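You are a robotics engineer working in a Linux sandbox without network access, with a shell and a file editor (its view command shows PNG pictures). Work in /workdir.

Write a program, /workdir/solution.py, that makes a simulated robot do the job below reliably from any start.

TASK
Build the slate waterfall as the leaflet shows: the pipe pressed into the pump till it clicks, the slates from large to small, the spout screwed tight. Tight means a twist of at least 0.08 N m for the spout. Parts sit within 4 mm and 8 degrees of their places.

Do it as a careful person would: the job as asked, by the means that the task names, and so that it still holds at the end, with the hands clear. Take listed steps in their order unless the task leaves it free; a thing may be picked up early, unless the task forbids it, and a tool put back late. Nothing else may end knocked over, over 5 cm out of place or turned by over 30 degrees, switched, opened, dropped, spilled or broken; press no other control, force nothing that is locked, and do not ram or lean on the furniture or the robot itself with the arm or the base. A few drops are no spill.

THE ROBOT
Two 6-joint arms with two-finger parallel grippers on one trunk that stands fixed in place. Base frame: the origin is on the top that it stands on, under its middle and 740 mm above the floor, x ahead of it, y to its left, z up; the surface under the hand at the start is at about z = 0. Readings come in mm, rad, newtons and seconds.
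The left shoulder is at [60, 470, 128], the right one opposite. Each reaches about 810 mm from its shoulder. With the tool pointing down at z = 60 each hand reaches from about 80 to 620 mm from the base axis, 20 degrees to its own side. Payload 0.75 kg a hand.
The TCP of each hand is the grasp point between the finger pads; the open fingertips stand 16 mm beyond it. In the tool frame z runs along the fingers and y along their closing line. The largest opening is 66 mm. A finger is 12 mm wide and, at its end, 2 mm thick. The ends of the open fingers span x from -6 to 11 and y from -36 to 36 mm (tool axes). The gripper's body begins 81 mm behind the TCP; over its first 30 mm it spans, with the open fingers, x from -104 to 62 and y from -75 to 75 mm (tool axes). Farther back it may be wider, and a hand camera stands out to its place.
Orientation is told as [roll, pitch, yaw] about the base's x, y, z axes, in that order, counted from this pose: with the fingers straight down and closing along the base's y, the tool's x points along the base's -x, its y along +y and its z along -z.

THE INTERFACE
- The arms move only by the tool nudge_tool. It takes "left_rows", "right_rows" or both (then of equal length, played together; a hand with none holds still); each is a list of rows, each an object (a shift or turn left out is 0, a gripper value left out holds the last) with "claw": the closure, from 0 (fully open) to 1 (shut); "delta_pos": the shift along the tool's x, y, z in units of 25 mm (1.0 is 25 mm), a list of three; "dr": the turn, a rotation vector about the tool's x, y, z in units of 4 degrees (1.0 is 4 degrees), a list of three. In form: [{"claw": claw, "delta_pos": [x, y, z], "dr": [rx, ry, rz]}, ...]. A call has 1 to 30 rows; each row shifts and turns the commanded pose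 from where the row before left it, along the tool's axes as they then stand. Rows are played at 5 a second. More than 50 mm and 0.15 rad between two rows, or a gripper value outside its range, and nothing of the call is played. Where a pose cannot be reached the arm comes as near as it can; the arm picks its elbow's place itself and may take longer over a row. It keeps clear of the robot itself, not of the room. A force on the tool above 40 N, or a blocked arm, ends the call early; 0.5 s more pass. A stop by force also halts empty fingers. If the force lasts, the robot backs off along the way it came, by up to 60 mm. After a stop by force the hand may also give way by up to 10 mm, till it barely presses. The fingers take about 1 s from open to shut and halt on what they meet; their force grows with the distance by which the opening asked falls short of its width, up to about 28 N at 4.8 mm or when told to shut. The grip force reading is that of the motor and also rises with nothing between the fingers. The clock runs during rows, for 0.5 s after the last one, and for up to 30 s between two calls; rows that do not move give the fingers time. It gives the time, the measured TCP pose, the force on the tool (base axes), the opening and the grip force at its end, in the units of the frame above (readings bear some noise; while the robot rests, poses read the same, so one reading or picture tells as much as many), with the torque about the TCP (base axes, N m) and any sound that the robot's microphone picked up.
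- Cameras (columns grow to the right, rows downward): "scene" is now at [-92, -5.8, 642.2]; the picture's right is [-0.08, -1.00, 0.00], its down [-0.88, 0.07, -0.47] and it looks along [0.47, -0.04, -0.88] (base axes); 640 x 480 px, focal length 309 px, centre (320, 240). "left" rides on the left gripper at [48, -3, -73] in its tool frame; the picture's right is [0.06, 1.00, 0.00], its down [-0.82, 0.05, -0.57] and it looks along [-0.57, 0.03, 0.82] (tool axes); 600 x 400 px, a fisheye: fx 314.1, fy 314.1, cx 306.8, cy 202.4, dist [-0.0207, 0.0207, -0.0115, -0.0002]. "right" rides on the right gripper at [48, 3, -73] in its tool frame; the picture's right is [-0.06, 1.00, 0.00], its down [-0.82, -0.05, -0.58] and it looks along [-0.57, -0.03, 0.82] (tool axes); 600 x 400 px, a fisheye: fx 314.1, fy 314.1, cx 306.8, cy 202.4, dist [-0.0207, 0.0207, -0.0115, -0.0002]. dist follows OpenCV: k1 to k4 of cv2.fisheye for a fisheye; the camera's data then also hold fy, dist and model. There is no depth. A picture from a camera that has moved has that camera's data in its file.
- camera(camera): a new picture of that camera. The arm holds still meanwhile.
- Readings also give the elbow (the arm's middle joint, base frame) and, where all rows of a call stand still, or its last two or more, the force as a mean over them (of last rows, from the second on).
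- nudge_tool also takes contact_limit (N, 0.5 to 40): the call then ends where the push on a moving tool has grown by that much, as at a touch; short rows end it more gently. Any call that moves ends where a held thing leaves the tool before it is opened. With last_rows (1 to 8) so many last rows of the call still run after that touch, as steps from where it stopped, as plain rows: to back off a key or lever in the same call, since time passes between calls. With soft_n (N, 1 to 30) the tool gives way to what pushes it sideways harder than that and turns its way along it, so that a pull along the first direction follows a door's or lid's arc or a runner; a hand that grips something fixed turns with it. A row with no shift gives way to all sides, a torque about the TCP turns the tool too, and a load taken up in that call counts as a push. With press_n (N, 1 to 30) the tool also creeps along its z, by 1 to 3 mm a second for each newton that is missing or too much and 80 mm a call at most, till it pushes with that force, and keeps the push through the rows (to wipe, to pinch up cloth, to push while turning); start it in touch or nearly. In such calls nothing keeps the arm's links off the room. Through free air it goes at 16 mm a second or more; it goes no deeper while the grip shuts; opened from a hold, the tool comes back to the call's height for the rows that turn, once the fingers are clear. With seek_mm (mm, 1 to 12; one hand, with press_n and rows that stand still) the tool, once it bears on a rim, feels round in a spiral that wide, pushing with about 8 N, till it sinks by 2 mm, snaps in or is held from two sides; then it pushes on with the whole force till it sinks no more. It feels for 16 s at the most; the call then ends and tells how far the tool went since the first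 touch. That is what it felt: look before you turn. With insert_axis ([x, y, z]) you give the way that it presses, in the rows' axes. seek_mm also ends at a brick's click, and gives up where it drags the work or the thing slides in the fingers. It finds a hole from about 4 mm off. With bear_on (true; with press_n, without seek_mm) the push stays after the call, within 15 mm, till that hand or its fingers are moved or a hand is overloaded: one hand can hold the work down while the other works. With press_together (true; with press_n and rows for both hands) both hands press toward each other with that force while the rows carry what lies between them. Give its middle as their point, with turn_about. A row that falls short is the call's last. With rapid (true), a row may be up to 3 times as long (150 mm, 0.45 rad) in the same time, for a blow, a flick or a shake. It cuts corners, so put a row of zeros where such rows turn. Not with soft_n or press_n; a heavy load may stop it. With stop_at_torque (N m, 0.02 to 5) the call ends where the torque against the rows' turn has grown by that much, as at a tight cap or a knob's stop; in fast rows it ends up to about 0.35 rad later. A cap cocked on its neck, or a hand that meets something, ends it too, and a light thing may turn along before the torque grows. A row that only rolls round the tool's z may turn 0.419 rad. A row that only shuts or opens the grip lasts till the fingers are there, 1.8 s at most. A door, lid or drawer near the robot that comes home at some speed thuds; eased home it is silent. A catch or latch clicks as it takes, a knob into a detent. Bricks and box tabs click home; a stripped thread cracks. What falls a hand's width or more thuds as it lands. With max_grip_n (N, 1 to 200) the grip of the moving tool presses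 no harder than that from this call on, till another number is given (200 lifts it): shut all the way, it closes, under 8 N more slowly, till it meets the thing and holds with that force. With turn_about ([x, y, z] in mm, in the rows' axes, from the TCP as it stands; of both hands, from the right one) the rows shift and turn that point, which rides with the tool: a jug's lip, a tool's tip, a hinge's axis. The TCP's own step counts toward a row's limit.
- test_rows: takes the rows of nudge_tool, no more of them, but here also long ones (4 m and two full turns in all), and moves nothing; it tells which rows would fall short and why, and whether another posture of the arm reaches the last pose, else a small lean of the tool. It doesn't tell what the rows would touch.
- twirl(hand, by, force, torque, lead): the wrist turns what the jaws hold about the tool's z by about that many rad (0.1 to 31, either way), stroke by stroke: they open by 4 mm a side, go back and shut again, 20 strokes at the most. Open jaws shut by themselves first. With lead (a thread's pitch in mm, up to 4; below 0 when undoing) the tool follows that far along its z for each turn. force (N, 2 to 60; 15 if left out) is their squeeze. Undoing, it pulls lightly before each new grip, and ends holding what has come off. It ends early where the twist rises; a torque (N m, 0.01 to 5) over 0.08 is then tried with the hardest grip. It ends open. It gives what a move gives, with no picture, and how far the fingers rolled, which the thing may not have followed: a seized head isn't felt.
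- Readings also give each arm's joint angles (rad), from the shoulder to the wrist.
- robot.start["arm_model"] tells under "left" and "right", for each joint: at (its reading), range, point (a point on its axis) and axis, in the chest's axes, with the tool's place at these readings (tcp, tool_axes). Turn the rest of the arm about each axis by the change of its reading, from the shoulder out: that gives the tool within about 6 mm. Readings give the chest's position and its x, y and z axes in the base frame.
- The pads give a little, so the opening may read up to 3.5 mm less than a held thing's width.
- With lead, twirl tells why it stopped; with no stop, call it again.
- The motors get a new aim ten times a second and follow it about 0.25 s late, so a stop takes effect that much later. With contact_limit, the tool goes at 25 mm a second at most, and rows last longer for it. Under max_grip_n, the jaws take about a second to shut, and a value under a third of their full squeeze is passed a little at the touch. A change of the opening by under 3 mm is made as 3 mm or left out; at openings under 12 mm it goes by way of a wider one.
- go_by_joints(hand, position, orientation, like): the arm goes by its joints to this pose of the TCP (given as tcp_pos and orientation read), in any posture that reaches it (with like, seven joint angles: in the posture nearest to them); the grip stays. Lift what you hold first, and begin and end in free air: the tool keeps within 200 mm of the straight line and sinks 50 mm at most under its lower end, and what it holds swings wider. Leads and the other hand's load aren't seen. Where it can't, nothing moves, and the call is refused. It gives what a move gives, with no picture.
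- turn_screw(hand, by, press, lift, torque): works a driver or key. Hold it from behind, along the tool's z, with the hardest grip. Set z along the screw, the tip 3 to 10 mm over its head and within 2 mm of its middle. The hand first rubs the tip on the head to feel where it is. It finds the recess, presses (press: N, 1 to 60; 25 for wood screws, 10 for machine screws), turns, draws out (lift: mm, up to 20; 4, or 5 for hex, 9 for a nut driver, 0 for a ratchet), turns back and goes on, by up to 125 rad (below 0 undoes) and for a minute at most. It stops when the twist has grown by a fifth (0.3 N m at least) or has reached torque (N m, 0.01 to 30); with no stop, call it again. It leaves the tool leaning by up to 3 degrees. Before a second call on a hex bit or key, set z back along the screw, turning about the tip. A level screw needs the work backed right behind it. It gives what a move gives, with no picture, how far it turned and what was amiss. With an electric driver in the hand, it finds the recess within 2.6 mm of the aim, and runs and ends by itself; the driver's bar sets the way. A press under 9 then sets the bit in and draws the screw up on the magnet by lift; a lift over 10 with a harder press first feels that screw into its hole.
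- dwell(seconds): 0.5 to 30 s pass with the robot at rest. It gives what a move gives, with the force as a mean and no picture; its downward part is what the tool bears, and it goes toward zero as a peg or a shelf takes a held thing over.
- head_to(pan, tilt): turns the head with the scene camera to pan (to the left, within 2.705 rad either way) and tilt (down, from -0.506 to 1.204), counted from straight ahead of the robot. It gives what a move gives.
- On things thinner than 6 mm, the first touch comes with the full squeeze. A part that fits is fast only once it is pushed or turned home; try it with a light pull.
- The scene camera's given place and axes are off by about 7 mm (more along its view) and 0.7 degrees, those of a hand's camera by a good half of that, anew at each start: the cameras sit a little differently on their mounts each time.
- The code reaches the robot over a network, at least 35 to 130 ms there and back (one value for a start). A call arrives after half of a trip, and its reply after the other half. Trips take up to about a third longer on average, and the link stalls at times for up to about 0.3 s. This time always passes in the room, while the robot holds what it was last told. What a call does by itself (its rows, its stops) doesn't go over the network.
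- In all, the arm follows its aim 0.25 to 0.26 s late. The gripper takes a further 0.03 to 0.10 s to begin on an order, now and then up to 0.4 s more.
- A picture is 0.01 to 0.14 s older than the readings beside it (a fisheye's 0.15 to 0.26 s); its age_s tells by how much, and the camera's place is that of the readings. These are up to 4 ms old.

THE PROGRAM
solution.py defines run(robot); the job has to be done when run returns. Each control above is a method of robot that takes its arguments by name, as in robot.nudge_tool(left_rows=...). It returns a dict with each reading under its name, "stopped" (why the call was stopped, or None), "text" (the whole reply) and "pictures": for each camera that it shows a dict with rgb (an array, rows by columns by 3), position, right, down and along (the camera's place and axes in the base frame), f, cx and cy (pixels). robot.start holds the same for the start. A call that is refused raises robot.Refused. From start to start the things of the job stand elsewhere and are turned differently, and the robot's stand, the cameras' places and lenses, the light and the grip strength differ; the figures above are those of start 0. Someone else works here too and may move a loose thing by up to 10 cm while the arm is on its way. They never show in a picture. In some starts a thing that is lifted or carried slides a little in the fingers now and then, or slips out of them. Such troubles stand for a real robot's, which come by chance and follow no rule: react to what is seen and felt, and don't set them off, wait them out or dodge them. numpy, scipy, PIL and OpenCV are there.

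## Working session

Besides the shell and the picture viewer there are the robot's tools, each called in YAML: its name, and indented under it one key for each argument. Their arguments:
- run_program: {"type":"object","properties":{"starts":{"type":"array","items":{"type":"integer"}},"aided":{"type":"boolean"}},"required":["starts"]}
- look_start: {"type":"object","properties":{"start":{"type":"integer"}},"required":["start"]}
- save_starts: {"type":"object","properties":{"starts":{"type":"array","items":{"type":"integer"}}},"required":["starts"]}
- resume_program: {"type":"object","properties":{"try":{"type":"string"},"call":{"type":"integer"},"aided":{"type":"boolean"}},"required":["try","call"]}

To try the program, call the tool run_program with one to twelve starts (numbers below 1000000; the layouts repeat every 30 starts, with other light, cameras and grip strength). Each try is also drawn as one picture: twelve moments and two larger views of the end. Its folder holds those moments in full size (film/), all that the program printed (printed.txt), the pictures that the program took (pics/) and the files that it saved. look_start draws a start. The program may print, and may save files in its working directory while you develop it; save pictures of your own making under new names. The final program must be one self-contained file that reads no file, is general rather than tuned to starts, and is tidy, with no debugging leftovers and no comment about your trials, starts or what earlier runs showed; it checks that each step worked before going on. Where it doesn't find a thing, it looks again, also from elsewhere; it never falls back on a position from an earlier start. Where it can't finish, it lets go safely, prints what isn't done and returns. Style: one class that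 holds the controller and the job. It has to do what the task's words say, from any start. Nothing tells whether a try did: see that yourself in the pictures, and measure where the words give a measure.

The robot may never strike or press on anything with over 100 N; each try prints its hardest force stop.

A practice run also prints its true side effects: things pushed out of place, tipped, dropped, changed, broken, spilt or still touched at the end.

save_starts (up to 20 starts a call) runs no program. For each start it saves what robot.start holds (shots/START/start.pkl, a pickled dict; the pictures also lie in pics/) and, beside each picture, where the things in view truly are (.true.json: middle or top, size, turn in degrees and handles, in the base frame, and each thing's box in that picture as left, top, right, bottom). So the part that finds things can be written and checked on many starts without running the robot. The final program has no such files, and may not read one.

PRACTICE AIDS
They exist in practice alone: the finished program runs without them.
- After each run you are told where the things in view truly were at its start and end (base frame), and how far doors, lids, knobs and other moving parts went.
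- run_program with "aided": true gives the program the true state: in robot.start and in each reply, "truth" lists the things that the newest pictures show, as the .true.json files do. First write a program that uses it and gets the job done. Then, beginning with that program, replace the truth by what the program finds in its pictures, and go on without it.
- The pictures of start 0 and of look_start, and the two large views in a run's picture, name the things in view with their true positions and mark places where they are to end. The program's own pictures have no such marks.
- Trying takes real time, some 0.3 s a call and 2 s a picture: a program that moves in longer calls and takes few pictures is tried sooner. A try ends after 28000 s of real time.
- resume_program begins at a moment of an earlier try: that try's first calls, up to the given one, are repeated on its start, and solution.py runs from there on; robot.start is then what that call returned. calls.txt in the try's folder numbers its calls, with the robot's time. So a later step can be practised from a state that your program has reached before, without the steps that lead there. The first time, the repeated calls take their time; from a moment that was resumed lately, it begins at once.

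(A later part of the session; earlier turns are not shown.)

run_program:
  starts: [337,344,345,346,347,348,349,350]
  aided: true

```text
start 337: the program ran to its end; ended at 2235 s after 2115 calls; force stops 0; side effects: none; picture: runs/082_start337/film.png
truly, at the start (base frame, mm): waterfall basin middle [217.0, 177.0, 28.0], turned 157.0 degrees; cordless pump middle [190.0, 352.0, 17.0], turned 34.0 degrees; filter jacket middle [115.0, 629.0, 13.0], turned 165.0 degrees; basin deck middle [385.0, 487.0, 11.0], turned -97.0 degrees; largest slate middle [445.0, -78.0, 5.0], turned 65.0 degrees; spacer middle [557.0, -51.0, 7.0], turned -167.0 degrees; large slate middle [415.0, 220.0, 5.0], turned 120.0 degrees; spacer middle [515.0, -206.0, 7.0], turned 134.0 degrees; middle slate middle [163.0, -271.0, 5.0], turned -135.0 degrees; spacer middle [404.0, 106.0, 7.0], turned -127.0 degrees; small slate middle [629.0, -117.0, 5.0], turned 20.0 degrees; spacer middle [653.0, -40.0, 7.0], turned 140.0 degrees; smallest slate middle [292.0, -163.0, 5.0], turned 9.0 degrees; plant cup middle [292.0, -231.0, 33.0], turned 88.0 degrees; plant cup middle [461.0, 54.0, 33.0], turned 174.0 degrees; riser pipe middle [204.0, 520.0, 84.0], turned -69.0 degrees
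truly, at the end (base frame, mm): waterfall basin middle [218.0, 177.0, 28.0], turned 157.0 degrees; basin deck middle [218.0, 177.0, 57.0], turned -23.0 degrees; largest slate middle [218.0, 176.0, 72.0], turned -23.0 degrees; large slate middle [218.0, 176.0, 96.0], turned -143.0 degrees; middle slate middle [218.0, 176.0, 120.0], turned -85.0 degrees; small slate middle [218.0, 175.0, 144.0], turned -3.0 degrees; smallest slate middle [218.0, 175.0, 168.0], turned -112.0 degrees; plant cup middle [128.0, 164.0, 56.0], turned -82.0 degrees; plant cup middle [308.0, 189.0, 56.0], turned 60.0 degrees; spout middle [219.0, 176.0, 189.0], turned -141.0 degrees; wiper head middle [55.0, 835.0, 23.0], turned -90.0 degrees; pipe holder middle [203.0, 515.0, 15.0], turned -69.0 degrees; garden base middle [305.0, -680.0, 12.0], turned -90.0 degrees; cottage middle [250.0, -485.0, 26.0], turned -90.0 degrees; brush head middle [5.0, 895.0, 20.0], turned -90.0 degrees; fir trunk middle [335.0, -495.0, 34.0], turned -90.0 degrees
The waterfall is built.
rec 2 tests 613 END t=2235 cpu=95 pics=178 mem=408

start 344: the program ran to its end; ended at 2098 s after 1798 calls; force stops 0; side effects: none; picture: runs/082_start344/film.png
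truly, at the start (base frame, mm): waterfall basin middle [320.0, 2.0, 28.0], turned -88.0 degrees; cordless pump middle [110.0, 305.0, 17.0], turned -79.0 degrees; filter jacket middle [126.0, 189.0, 13.0], turned -139.0 degrees; basin deck middle [418.0, 365.0, 11.0], turned 29.0 degrees; largest slate middle [127.0, -101.0, 5.0], turned -67.0 degrees; spacer middle [458.0, -87.0, 7.0], turned 44.0 degrees; large slate middle [397.0, -237.0, 5.0], turned -98.0 degrees; spacer middle [327.0, -312.0, 7.0], turned -91.0 degrees; middle slate middle [318.0, -190.0, 5.0], turned -95.0 degrees; spacer middle [178.0, -225.0, 7.0], turned -35.0 degrees; small slate middle [526.0, -391.0, 5.0], turned 47.0 degrees; spacer middle [445.0, -134.0, 7.0], turned 98.0 degrees; smallest slate middle [258.0, -288.0, 5.0], turned 98.0 degrees; plant cup middle [85.0, -260.0, 33.0], turned 70.0 degrees; plant cup middle [247.0, -408.0, 33.0], turned 127.0 degrees; riser pipe middle [231.0, 300.0, 84.0], turned -103.0 degrees
truly, at the end (base frame, mm): waterfall basin middle [320.0, 2.0, 28.0], turned -88.0 degrees; basin deck middle [321.0, 3.0, 57.0], turned 92.0 degrees; largest slate middle [321.0, 3.0, 72.0], turned -88.0 degrees; large slate middle [321.0, 2.0, 96.0], turned -28.0 degrees; middle slate middle [321.0, 3.0, 120.0], turned -149.0 degrees; small slate middle [321.0, 3.0, 144.0], turned 111.0 degrees; spacer middle [321.0, 3.0, 156.0], turned 86.0 degrees; smallest slate middle [320.0, 2.0, 168.0], turned 1.0 degrees; plant cup middle [369.0, -74.0, 56.0], turned 148.0 degrees; plant cup middle [272.0, 79.0, 56.0], turned -65.0 degrees; spout middle [320.0, 2.0, 189.0], turned 83.0 degrees; wiper head middle [55.0, 635.0, 23.0], turned -90.0 degrees; brush head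 middle [5.0, 695.0, 20.0], turned -90.0 degrees; cottage middle [250.0, -685.0, 26.0], turned -90.0 degrees; cottage roof middle [250.0, -590.0, 16.0], turned -90.0 degrees; green tool handle middle [45.0, 800.0, 8.0], turned -90.0 degrees
The waterfall is built.
rec 3 tests 307 END t=2098 cpu=71 pics=173 mem=376

start 345: the program ran to its end; ended at 2196 s after 2172 calls; force stops 0; side effects: none; picture: runs/082_start345/film.png
truly, at the start (base frame, mm): waterfall basin middle [385.0, 252.0, 28.0], turned -89.0 degrees; cordless pump middle [267.0, 507.0, 17.0], turned 106.0 degrees; filter jacket middle [175.0, 720.0, 13.0], turned 107.0 degrees; basin deck middle [411.0, 511.0, 11.0], turned -96.0 degrees; largest slate middle [225.0, 219.0, 5.0], turned -89.0 degrees; spacer middle [259.0, 31.0, 7.0], turned 41.0 degrees; large slate middle [122.0, 318.0, 5.0], turned -123.0 degrees; spacer middle [74.0, 170.0, 7.0], turned 28.0 degrees; middle slate middle [386.0, 12.0, 5.0], turned 132.0 degrees; spacer middle [567.0, -171.0, 7.0], turned -160.0 degrees; small slate middle [391.0, -146.0, 5.0], turned -105.0 degrees; spacer middle [93.0, 31.0, 7.0], turned -85.0 degrees; smallest slate middle [559.0, -73.0, 5.0], turned -154.0 degrees; plant cup middle [198.0, 46.0, 33.0], turned -124.0 degrees; plant cup middle [243.0, -113.0, 33.0], turned 144.0 degrees; riser pipe middle [228.0, 593.0, 84.0], turned -87.0 degrees
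truly, at the end (base frame, mm): waterfall basin middle [385.0, 252.0, 28.0], turned -89.0 degrees; basin deck middle [384.0, 252.0, 57.0], turned -89.0 degrees; largest slate middle [384.0, 251.0, 72.0], turned 91.0 degrees; large slate middle [385.0, 251.0, 96.0], turned 151.0 degrees; middle slate middle [385.0, 252.0, 120.0], turned -150.0 degrees; spacer middle [385.0, 252.0, 156.0], turned -10.0 degrees; small slate middle [385.0, 251.0, 144.0], turned -69.0 degrees; smallest slate middle [384.0, 252.0, 168.0], turned -177.0 degrees; plant cup middle [432.0, 175.0, 56.0], turned -47.0 degrees; plant cup middle [337.0, 329.0, 56.0], turned 171.0 degrees; spout middle [385.0, 252.0, 189.0], turned 142.0 degrees; pipe holder middle [228.0, 593.0, 15.0], turned -87.0 degrees; garden base middle [305.0, -580.0, 12.0], turned -90.0 degrees; wiper head middle [55.0, 935.0, 23.0], turned -90.0 degrees; cottage middle [250.0, -385.0, 26.0], turned -90.0 degrees; rake head middle [105.0, 995.0, 22.0], turned -90.0 degrees
The waterfall is built.
rec 1 tests 717 END t=2196 cpu=75 pics=164 mem=367

start 346: the program ran to its end; ended at 2028 s after 1634 calls; force stops 0; side effects: none; picture: runs/082_start346/film.png
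truly, at the start (base frame, mm): waterfall basin middle [323.0, 87.0, 28.0], turned -88.0 degrees; cordless pump middle [439.0, 491.0, 17.0], turned -65.0 degrees; filter jacket middle [156.0, 286.0, 13.0], turned -29.0 degrees; basin deck middle [412.0, 333.0, 11.0], turned -95.0 degrees; largest slate middle [312.0, -99.0, 5.0], turned -180.0 degrees; spacer middle [328.0, -281.0, 7.0], turned -41.0 degrees; large slate middle [162.0, -27.0, 5.0], turned -155.0 degrees; spacer middle [279.0, -281.0, 7.0], turned -23.0 degrees; middle slate middle [413.0, -378.0, 5.0], turned 77.0 degrees; spacer middle [478.0, 115.0, 7.0], turned -142.0 degrees; small slate middle [147.0, -134.0, 5.0], turned 13.0 degrees; spacer middle [330.0, -195.0, 7.0], turned -41.0 degrees; smallest slate middle [263.0, -197.0, 5.0], turned 5.0 degrees; plant cup middle [62.0, -280.0, 33.0], turned -23.0 degrees; plant cup middle [568.0, -257.0, 33.0], turned -76.0 degrees; riser pipe middle [261.0, 462.0, 84.0], turned -98.0 degrees
truly, at the end (base frame, mm): waterfall basin middle [322.0, 87.0, 28.0], turned -88.0 degrees; basin deck middle [323.0, 87.0, 57.0], turned -88.0 degrees; largest slate middle [322.0, 87.0, 72.0], turned -88.0 degrees; large slate middle [323.0, 87.0, 96.0], turned -28.0 degrees; middle slate middle [323.0, 88.0, 120.0], turned -149.0 degrees; spacer middle [322.0, 88.0, 156.0], turned -142.0 degrees; small slate middle [322.0, 88.0, 144.0], turned 113.0 degrees; smallest slate middle [322.0, 88.0, 168.0], turned -179.0 degrees; plant cup middle [371.0, 10.0, 56.0], turned 173.0 degrees; plant cup middle [275.0, 164.0, 56.0], turned -11.0 degrees; spout middle [323.0, 87.0, 189.0], turned 122.0 degrees; wiper head middle [55.0, 735.0, 23.0], turned -90.0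 degrees; rake head middle [105.0, 795.0, 22.0], turned -90.0 degrees; cottage middle [250.0, -585.0, 26.0], turned -90.0 degrees; brush head middle [5.0, 795.0, 20.0], turned -90.0 degrees; fir trunk middle [335.0, -595.0, 34.0], turned -90.0 degrees
The waterfall is built.
rec 2 tests 219 END t=2028 cpu=72 pics=170 mem=393

start 347: the program ran to its end; ended at 2228 s after 2141 calls; force stops 0; side effects: none; picture: runs/082_start347/film.png
truly, at the start (base frame, mm): waterfall basin middle [320.0, 157.0, 28.0], turned -91.0 degrees; cordless pump middle [304.0, 671.0, 17.0], turned -124.0 degrees; filter jacket middle [259.0, 380.0, 13.0], turned 75.0 degrees; basin deck middle [417.0, 416.0, 11.0], turned -90.0 degrees; largest slate middle [183.0, 101.0, 5.0], turned 94.0 degrees; spacer middle [473.0, 193.0, 7.0], turned -118.0 degrees; large slate middle [362.0, -16.0, 5.0], turned -16.0 degrees; spacer middle [134.0, 5.0, 7.0], turned 26.0 degrees; middle slate middle [148.0, -130.0, 5.0], turned 12.0 degrees; spacer middle [430.0, -145.0, 7.0], turned -49.0 degrees; small slate middle [153.0, -308.0, 5.0], turned -132.0 degrees; spacer middle [288.0, -104.0, 7.0], turned 33.0 degrees; smallest slate middle [239.0, -27.0, 5.0], turned 12.0 degrees; plant cup middle [487.0, -223.0, 33.0], turned -69.0 degrees; plant cup middle [382.0, -288.0, 33.0], turned 66.0 degrees; riser pipe middle [250.0, 562.0, 84.0], turned -97.0 degrees
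truly, at the end (base frame, mm): waterfall basin middle [321.0, 157.0, 28.0], turned -91.0 degrees; basin deck middle [321.0, 157.0, 57.0], turned -91.0 degrees; largest slate middle [321.0, 157.0, 72.0], turned 89.0 degrees; spacer middle [321.0, 157.0, 156.0], turned -131.0 degrees; large slate middle [321.0, 157.0, 96.0], turned -31.0 degrees; middle slate middle [321.0, 157.0, 120.0], turned -151.0 degrees; small slate middle [321.0, 157.0, 144.0], turned -70.0 degrees; smallest slate middle [321.0, 156.0, 168.0], turned -1.0 degrees; plant cup middle [365.0, 78.0, 56.0], turned -165.0 degrees; plant cup middle [277.0, 235.0, 56.0], turned -171.0 degrees; spout middle [321.0, 157.0, 189.0], turned 84.0 degrees; wiper head middle [55.0, 835.0, 23.0], turned -90.0 degrees; pipe holder middle [250.0, 562.0, 15.0], turned -97.0 degrees; garden base middle [305.0, -680.0, 12.0], turned -90.0 degrees; cottage middle [250.0, -485.0, 26.0], turned -90.0 degrees; rake head middle [105.0, 895.0, 22.0], turned -90.0 degrees
The waterfall is built.
rec 2 tests 620 END t=2228 cpu=87 pics=183 mem=395

start 348: the program ran to its end; ended at 1974 s after 1622 calls; force stops 0; side effects: none; picture: runs/082_start348/film.png
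truly, at the start (base frame, mm): waterfall basin middle [307.0, 45.0, 28.0], turned -87.0 degrees; cordless pump middle [431.0, 138.0, 17.0], turned -4.0 degrees; filter jacket middle [122.0, 119.0, 13.0], turned 19.0 degrees; basin deck middle [338.0, 349.0, 11.0], turned 87.0 degrees; largest slate middle [106.0, -144.0, 5.0], turned 5.0 degrees; spacer middle [315.0, -252.0, 7.0], turned 9.0 degrees; large slate middle [432.0, -187.0, 5.0], turned 69.0 degrees; spacer middle [510.0, -341.0, 7.0], turned 61.0 degrees; middle slate middle [291.0, -172.0, 5.0], turned -23.0 degrees; spacer middle [344.0, -452.0, 7.0], turned -15.0 degrees; small slate middle [387.0, -340.0, 5.0], turned 60.0 degrees; spacer middle [216.0, -309.0, 7.0], turned 9.0 degrees; smallest slate middle [572.0, -320.0, 5.0], turned 95.0 degrees; plant cup middle [424.0, -434.0, 33.0], turned -43.0 degrees; plant cup middle [103.0, -340.0, 33.0], turned 45.0 degrees; riser pipe middle [180.0, 328.0, 84.0], turned -106.0 degrees
truly, at the end (base frame, mm): waterfall basin middle [307.0, 45.0, 28.0], turned -87.0 degrees; basin deck middle [307.0, 45.0, 57.0], turned -87.0 degrees; largest slate middle [307.0, 45.0, 72.0], turned -87.0 degrees; large slate middle [308.0, 45.0, 96.0], turned 153.0 degrees; middle slate middle [307.0, 45.0, 120.0], turned -147.0 degrees; spacer middle [307.0, 45.0, 156.0], turned 154.0 degrees; small slate middle [307.0, 45.0, 144.0], turned -67.0 degrees; smallest slate middle [307.0, 45.0, 168.0], turned 4.0 degrees; plant cup middle [357.0, -31.0, 56.0], turned 125.0 degrees; plant cup middle [258.0, 121.0, 56.0], turned -121.0 degrees; spout middle [307.0, 45.0, 189.0], turned -81.0 degrees; wiper head middle [55.0, 685.0, 23.0], turned -90.0 degrees;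 rake head middle [105.0, 745.0, 22.0], turned -90.0 degrees; cottage middle [250.0, -635.0, 26.0], turned -90.0 degrees; brush head middle [5.0, 745.0, 20.0], turned -90.0 degrees; cottage roof middle [250.0, -540.0, 16.0], turned -90.0 degrees
The waterfall is built.
rec 2 tests 267 END t=1974 cpu=63 pics=156 mem=367

start 349: the program ran to its end; ended at 2004 s after 1619 calls; force stops 0; side effects: none; picture: runs/082_start349/film.png
truly, at the start (base frame, mm): waterfall basin middle [374.0, 29.0, 28.0], turned -180.0 degrees; cordless pump middle [438.0, -109.0, 17.0], turned 130.0 degrees; filter jacket middle [146.0, 256.0, 13.0], turned 100.0 degrees; basin deck middle [395.0, 289.0, 11.0], turned -92.0 degrees; largest slate middle [167.0, 36.0, 5.0], turned 28.0 degrees; spacer middle [435.0, -380.0, 7.0], turned -167.0 degrees; large slate middle [434.0, -213.0, 5.0], turned 149.0 degrees; spacer middle [242.0, -381.0, 7.0], turned 150.0 degrees; middle slate middle [138.0, -151.0, 5.0], turned -47.0 degrees; spacer middle [333.0, -379.0, 7.0], turned 176.0 degrees; small slate middle [324.0, -312.0, 5.0], turned 169.0 degrees; spacer middle [534.0, -273.0, 7.0], turned -161.0 degrees; smallest slate middle [528.0, -460.0, 5.0], turned -15.0 degrees; plant cup middle [193.0, -61.0, 33.0], turned 66.0 degrees; plant cup middle [345.0, -441.0, 33.0], turned 67.0 degrees; riser pipe middle [273.0, 376.0, 84.0], turned -80.0 degrees
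truly, at the end (base frame, mm): waterfall basin middle [374.0, 29.0, 28.0], turned -180.0 degrees; basin deck middle [373.0, 29.0, 57.0], turned 0.0 degrees; largest slate middle [374.0, 29.0, 72.0], turned -1.0 degrees; large slate middle [374.0, 28.0, 96.0], turned -120.0 degrees; middle slate middle [374.0, 28.0, 120.0], turned -61.0 degrees; small slate middle [374.0, 28.0, 144.0], turned 19.0 degrees; smallest slate middle [374.0, 28.0, 168.0], turned 91.0 degrees; plant cup middle [452.0, 75.0, 56.0], turned -10.0 degrees; plant cup middle [295.0, -17.0, 56.0], turned 144.0 degrees; spout middle [374.0, 29.0, 189.0], turned 127.0 degrees; wiper head middle [55.0, 635.0, 23.0], turned -90.0 degrees; rake head middle [105.0, 695.0, 22.0], turned -90.0 degrees; brush head middle [5.0, 695.0, 20.0], turned -90.0 degrees; spade head middle [205.0, 695.0, 26.0], turned -90.0 degrees; cottage middle [250.0, -685.0, 26.0], turned -90.0 degrees; cottage roof middle [250.0, -590.0, 16.0], turned -90.0 degrees
The waterfall is built.
rec 2 tests 171 END t=2004 cpu=68 pics=168 mem=387

start 350: the program ran to its end; ended at 1823 s after 1789 calls; force stops 0; side effects: none; picture: runs/082_start350/film.png
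truly, at the start (base frame, mm): waterfall basin middle [270.0, -2.0, 28.0], turned -88.0 degrees; cordless pump middle [391.0, 26.0, 17.0], turned 176.0 degrees; filter jacket middle [138.0, 207.0, 13.0], turned 40.0 degrees; basin deck middle [357.0, 244.0, 11.0], turned -93.0 degrees; largest slate middle [107.0, -10.0, 5.0], turned 73.0 degrees; spacer middle [522.0, -357.0, 7.0], turned -100.0 degrees; large slate middle [376.0, -188.0, 5.0], turned 28.0 degrees; spacer middle [192.0, -248.0, 7.0], turned 91.0 degrees; middle slate middle [262.0, -191.0, 5.0], turned -85.0 degrees; spacer middle [385.0, -59.0, 7.0], turned -85.0 degrees; small slate middle [204.0, -319.0, 5.0], turned 152.0 degrees; spacer middle [225.0, -432.0, 7.0], turned 162.0 degrees; smallest slate middle [400.0, -311.0, 5.0], turned -116.0 degrees; plant cup middle [72.0, -256.0, 33.0], turned 68.0 degrees; plant cup middle [322.0, -384.0, 33.0], turned -146.0 degrees; riser pipe middle [222.0, 330.0, 84.0], turned -64.0 degrees
truly, at the end (base frame, mm): waterfall basin middle [270.0, -2.0, 28.0], turned -88.0 degrees; basin deck middle [270.0, -2.0, 57.0], turned -89.0 degrees; largest slate middle [271.0, -2.0, 72.0], turned 92.0 degrees; large slate middle [270.0, -2.0, 96.0], turned 151.0 degrees; middle slate middle [271.0, -2.0, 120.0], turned -150.0 degrees; small slate middle [270.0, -2.0, 144.0], turned 110.0 degrees; smallest slate middle [270.0, -2.0, 168.0], turned -179.0 degrees; plant cup middle [318.0, -79.0, 56.0], turned 115.0 degrees; plant cup middle [223.0, 75.0, 56.0], turned -115.0 degrees; spout middle [270.0, -2.0, 189.0], turned 21.0 degrees; spade head middle [155.0, 695.0, 26.0], turned -90.0 degrees; cottage middle [200.0, -685.0, 26.0], turned -90.0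 degrees; rake head middle [55.0, 695.0, 22.0], turned -90.0 degrees; wiper head middle [5.0, 635.0, 23.0], turned -90.0 degrees; cottage roof middle [200.0, -590.0, 16.0], turned -90.0 degrees; fir trunk middle [285.0, -695.0, 34.0], turned -90.0 degrees
The waterfall is built.
rec 2 tests 450 END t=1823 cpu=71 pics=157 mem=367
```

```bash
cd /workdir; for r in runs/082_*; do b=$(basename $r); ./st $b | grep -vE "confirm -> False|put_down|heard: snap|^pump:" | cut -c1-200 | head -12; ./lg $b | grep -E "stroke ->|tighten ->|measure -> spout|straighten" | tail -6 | cut -c1-150; done
```

```text
## 082_start337 The waterfall is built. rec 2 tests 613 END t=2235 cpu=95 pics=178 mem=408 
 121 REPLY  None ["left hand out of reach, approached as far as the arm can: row 8 (row 8: the arm can't take that pose from this posture; short by 5.0 mm and 0.035 rad)"
 149 TROUBLE in pick the pump isn't where it was
 608 ease_in -> True(223.6 180.7 44.7 y157.4 t0.3)
2132 stroke -> 1 1 4 0 5 4 2 5 2 5 2 1 2 1 1 2 3 1 5 1 3 1 @60
2171 stroke -> 3 -0 0 1 4 1 -1 -1 2 4 0 -0 3 2 -1 -1 0 5 1 2 9 8 11 14 @60
2189 stroke -> 15 15 @2
2199 tighten -> True
2211 measure -> spout seen True #1319 sup 0.89 rel (-1.6 0.9 175.4 y150.0 t0.5)
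2224 measure -> spout seen True #1353 sup 0.83 rel (-1.6 0.9 175.5 y150.0 t0.3)
## 082_start344 The waterfall is built. rec 3 tests 307 END t=2098 cpu=71 pics=173 mem=376 
1056 insert -> False rel (0.8 0.0 94.1 y-0.2 t0.2)
1313 REPLY  stopped in row 8 (right hand): the held thing left the tool []
1313 TROUBLE in pick the right arm was stopped: stopped in row 8 (right hand): the held thing left the tool
1536 REPLY  stopped in row 7 (right hand): the held thing left the tool []
1536 TROUBLE in pick the right arm was stopped: stopped in row 7 (right hand): the held thing left the tool
2021 stroke -> 4 6 3 2 5 1 5 1 1 2 @24
2042 stroke -> 1 -1 3 -2 1 2 2 -1 5 13 @24
2055 stroke -> 11 29 @2
2062 tighten -> True
2076 measure -> spout seen True #1067 sup 0.92 rel (-0.0 -0.3 175.1 y-30.0 t0.2)
2088 measure -> spout seen True #1102 sup 0.91 rel (-0.0 -0.2 175.1 y-30.0 t0.6)
## 082_start345 The waterfall is built. rec 1 tests 717 END t=2196 cpu=75 pics=164 mem=367 
 511 ease_in -> True(385.0 254.4 45.6 y91.2 t0.3)
1705 review -> FAULT sits off its place
2094 stroke -> 3 7 0 1 3 -0 5 8 1 1 2 3 2 2 4 7 1 4 1 1 2 -2 0 3 0 2 @60
2134 stroke -> 0 2 3 3 4 4 1 1 2 5 3 5 2 7 -0 -1 1 5 2 4 -0 5 13 11 @60
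2150 stroke -> 18 @1
2161 tighten -> True
2172 measure -> spout seen True #1069 sup 0.87 rel (-0.0 -0.2 175.1 y-105.0 t0.4)
2185 measure -> spout seen True #1101 sup 0.86 rel (0.0 -0.2 175.3 y-105.0 t0.1)
## 082_start346 The waterfall is built. rec 2 tests 219 END t=2028 cpu=72 pics=170 mem=393 
 717 TROUBLE in pick the fingers didn't get the largest slate
1926 stroke -> 5 2 5 3 4 4 1 3 -1 4 1 -1 2 5 2 2 7 3 4 3 -1 2 6 3 @60
1966 stroke -> -0 2 -0 1 -1 -1 3 -2 -2 4 2 2 6 0 7 3 1 4 6 2 3 6 3 13 13 19 @60
1982 stroke -> 18 @1
1993 tighten -> True
2004 measure -> spout seen True #1179 sup 0.92 rel (-0.4 0.5 175.2 y-30.0 t0.4)
2017 measure -> spout seen True #1211 sup 0.84 rel (-0.4 0.4 174.9 y-30.0 t0.4)
## 082_start347 The waterfall is built. rec 2 tests 620 END t=2228 cpu=87 pics=183 mem=395 
 501 TROUBLE in pick the deck isn't where it was
 578 ease_in -> True(321.7 158.6 45.7 y-91.3 t0.2)
2182 review -> FAULT sits off its place
2134 stroke -> 15 32 @2
2144 tighten -> True
2156 measure -> spout seen True #1069 sup 0.87 rel (-0.7 -0.5 174.9 y-135.0 t0.2)
2168 measure -> spout seen True #1104 sup 0.90 rel (-0.8 -0.7 175.0 y-135.0 t0.4)
2182 measure -> spout seen True #1135 sup 0.89 rel (-0.8 -0.7 174.9 y-135.0 t0.3)
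2217 measure -> spout seen True #1174 sup 0.89 rel (-0.8 -0.5 175.0 y-135.0 t0.3)
## 082_start348 The waterfall is built. rec 2 tests 267 END t=1974 cpu=63 pics=156 mem=367 
1082 TROUBLE in pick the spacer isn't where it was
1867 stroke -> -2 3 0 -0 -1 2 2 2 -0 6 -0 2 1 4 2 5 3 1 3 0 4 2 @60
1908 stroke -> 2 2 2 3 0 1 -2 2 1 -4 4 3 0 -2 2 -3 1 0 3 0 9 10 13 19 @60
1927 stroke -> 13 23 @2
1937 tighten -> True
1949 measure -> spout seen True #1060 sup 0.82 rel (-0.3 0.5 175.2 y-30.0 t0.6)
1962 measure -> spout seen True #1093 sup 0.83 rel (-0.4 0.2 175.2 y-30.0 t0.4)
## 082_start349 The waterfall is built. rec 2 tests 171 END t=2004 cpu=68 pics=168 mem=387 
 464 TROUBLE in pick the fingers didn't get the deck
 548 ease_in -> True(378.9 35.5 45.5 y-179.1 t0.2)
1046 insert -> False rel (0.3 -0.0 99.9 y-0.2 t0.2)
1928 stroke -> -1 3 -0 -0 -0 1 6 1 0 -1 2 -2 @24
1948 stroke -> 1 2 -4 3 2 -1 1 -0 1 13 @24
1960 stroke -> 18 @1
1968 tighten -> True
1981 measure -> spout seen True #1119 sup 0.90 rel (-0.1 -0.2 175.2 y60.0 t0.4)
1993 measure -> spout seen True #1151 sup 0.92 rel (-0.3 -0.3 175.0 y60.0 t0.4)
## 082_start350 The waterfall is built. rec 2 tests 450 END t=1823 cpu=71 pics=157 mem=367 
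 682 REPLY  stopped in row 9 (right hand): the held thing left the tool []
 682 TROUBLE in pick the right arm was stopped: stopped in row 9 (right hand): the held thing left the tool
1723 stroke -> 1 1 3 0 1 1 5 3 3 4 6 6 7 4 5 6 2 3 3 2 3 4 -3 4 -2 @60
1761 stroke -> 3 1 -0 -0 3 -0 2 3 6 2 2 5 0 3 0 4 3 0 4 2 10 17 @58
1780 stroke -> 13 14 14 @3
1790 tighten -> True
1802 measure -> spout seen True #1005 sup 0.87 rel (-0.1 0.1 175.4 y-30.0 t0.1)
1813 measure -> spout seen True #1038 sup 0.88 rel (0.0 0.2 175.5 y-30.0 t0.2)
```

```bash
cd /workdir && ./lg 082_start345 | sed -n '/^16[5-9][0-9] /,/^177[0-9]/p' | grep -vE "measure -> deck|inspect|steps" | cut -c1-190 | head -40; echo; ./lg 082_start347 | sed -n '/^2144 tighten/,$p' | grep -vE "measure -> deck|inspect|steps" | cut -c1-190; echo; ./lg 082_start337 | sed -n '/^ *1[0-9][0-9] /p' | cut -c1-220 | head -30
```

```text
1654 check_hold -> #821 sup 0.89 moved [1.5 0.  0.9] [0.2 0.1 0.4] at (153.0 -6.4 99.8 y-179.8 t0.5) w39.2
1654 pick -> width 39.2
1654 place left
1666 check_hold -> #844 sup 0.73 moved [-0.5 -0.1 -0.5] [-1.  -1.2  7.8] at (382.6 255.5 208.1 y9.1 t1.1) w39.2
1666 fit#845 check_guide basin sup 0.96 seen 0.29 n54 moved [ 0.4  0.1 -0.1] [0.  0.  0.1]
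1666 fit#846 check_guide pipe sup 0.50 seen 0.06 n6 moved [0.1 0.2 0. ] [0. 0. 0.]
1671 lower -> 198:0.3,0.1,-1.6|1 192:-0.7,-0.2,-0.1|0 187:0.5,-0.0,-0.1|2 183:-0.3,-0.0,-0.5|0 180:0.7,0.9,-0.1|0
1677 lower -> CONTACT 164:0.3,0.1,-0.0|2 161:0.5,-0.6,1.8|4 158:1.7,-1.4,4.6|11
1677 insert -> True rel (1.7 -1.4 -0.4 y0.0 t0.6)
1691 measure -> pipe seen True #858 sup 0.84 rel (0.8 0.0 25.9 y-29.3 t0.5)
1691 measure -> smallest slate seen True #878 sup 0.88 rel (-0.4 0.1 163.3 y-99.5 t1.3)
1705 measure -> pipe seen True #898 sup 0.84 rel (0.8 0.1 25.8 y-29.3 t0.5)
1705 measure -> smallest slate seen True #925 sup 0.87 rel (-0.3 -0.1 163.3 y-99.5 t1.2)
1705 review -> FAULT sits off its place
1705 plan_regrip -> left lean 24 w 40 cost 1.4 from (384.5 254.4 163.3 y-8.5 t1.2) to (384.6 254.3 163.0 y1.0 t0.0)
1705 pick smallest slate left lean 24 w 40 cost 1.4 from (384.5 254.4 163.3 y-8.5 t1.2) to (384.6 254.3 163.0 y1.0 t0.0)
1714 closely smallest slate joint #940 0.76 alone #942 0.80  moved [-0.2 -0.1 -0.2] [ 0.  -0.   1.1]
1728 check_hold -> #943 sup 0.71 moved [ 0.5  0.2 -0.2] [-0.5 -1.4 -0. ] at (383.5 254.7 207.2 y-7.3 t0.4) w39.2
1728 pick -> width 39.2
1728 place left
1732 check_hold -> #944 sup 0.74 moved [-0.  0. -0.] [ 0.  0. -0.] at (383.8 253.8 207.9 y0.8 t0.2) w39.2
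1732 fit#945 check_guide basin sup 0.96 seen 0.28 n52 moved [ 0.6  0.3 -0. ] [0.  0.  0.2]
1732 fit#946 check_guide pipe sup 0.43 seen 0.05 n5 moved [0.2 0.2 0. ] [0. 0. 0.]
1736 lower -> 198:-0.6,0.3,-0.4|1 192:-0.6,0.2,-1.3|1 187:-0.0,-0.7,0.6|3 183:-0.7,-0.0,-1.2|2 180:-0.5,-0.6,-0.6|2
1743 lower -> CONTACT 164:-0.2,-0.1,-0.0|3 161:0.9,-0.2,1.9|8 158:1.1,-0.4,4.9|12
1743 insert -> True rel (1.1 -0.4 -0.1 y-0.0 t0.7)
1756 measure -> pipe seen True #954 sup 0.79 rel (0.8 0.2 25.9 y-29.3 t0.5)
1756 measure -> smallest slate seen True #985 sup 0.88 rel (-1.1 -0.9 163.3 y-87.9 t1.0)
1756 review -> None
1756 install ======== spout
1756 landed -> False
1774 confirm -> True right spout (309.3 -202.4 0.0 y0.0 t0.0) 1.93 #993 true spout [307.0, -206.0, 15.0] y77

2144 tighten -> True
2156 measure -> smallest slate seen True #1057 sup 0.85 rel (-0.6 0.1 162.7 y-99.2 t0.8)
2156 measure -> spout seen True #1069 sup 0.87 rel (-0.7 -0.5 174.9 y-135.0 t0.2)
2156 review -> None
2168 measure -> smallest slate seen True #1090 sup 0.90 rel (-0.4 -0.0 163.3 y-102.1 t0.9)
2168 measure -> spout seen True #1104 sup 0.90 rel (-0.8 -0.7 175.0 y-135.0 t0.4)
2182 measure -> smallest slate seen True #1122 sup 0.86 rel (-0.5 -0.3 163.1 y-103.0 t0.8)
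2182 measure -> spout seen True #1135 sup 0.89 rel (-0.8 -0.7 174.9 y-135.0 t0.3)
2182 review -> FAULT sits off its place
2182 turn_back (322.5 158.1 163.0 y-14.4 t0.8)
2182 plan_regrip -> left lean 24 w 40 cost 1.0 from (322.5 158.1 163.0 y-14.4 t0.8) to False
2190 closely smallest slate joint #1142 0.79 alone #1143 0.85  moved [-0.5  0.1  0. ] [-0.  -0.   0.6]
2207 turn_back -> 
2217 measure -> smallest slate seen True #1165 sup 0.84 rel (-1.7 -0.6 162.8 y-85.8 t0.9)
2217 measure -> spout seen True #1174 sup 0.89 rel (-0.8 -0.5 175.0 y-135.0 t0.3)
2217 review -> None
2217 recover 

 102 inspect -> left basin (223.5 179.8 0.1 y157.5 t0.0) true waterfall basin [217.0, 177.0, 28.0] y157
 118 resolve -> True pipe #55
 118 confirm -> True left pipe (205.7 516.6 5.1 y-0.1 t4.4) 1.84 #56 true riser pipe [204.0, 520.0, 84.0] y-69
 118 install ======== pump
 118 landed -> False
 121 REPLY nudge_tool None ["left hand out of reach, approached as far as the arm can: row 8 (row 8: the arm can't take that pose from this posture; short by 5.0 mm and 0.035 rad)"]
 136 face pump 3 views pum/-145#64:4.70 pum/35#58:4.70 pum/-46#67:3.15 pum/134#61:3.14 upt/-145#100:2.82
 136 confirm -> True left pump (195.3 354.4 0.0 y-145.6 t0.0) 1.95 #109 true cordless pump [190.0, 352.0, 17.0] y34
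 136 pick pump left lean 24 w 32 cost 1.4 from (195.3 354.4 0.0 y-145.6 t0.0) to (223.5 179.8 6.0 y-22.5 t0.0)
 149 closely pump joint #110 0.01 alone #113 0.03  moved [0. 0. 0.] [0. 0. 0.]
 149 TROUBLE in pick the pump isn't where it was
 149 recover 
 153 install ======== pump
 153 landed -> False
 162 confirm -> False left pump (195.3 354.4 0.0 y-145.6 t0.0) 1.95 #114
 175 survey -> leaflets [array([527.9, 218.3]), array([ 532.3, -687.7]), array([ 321.3, 1092. ])] deck(387,491)1.95 pipe(206,517)1.84 pump(109,328)0.97 middle(171,-268)0.96 large(428,229)0.96 small(641,-113)0.95 smallest
```

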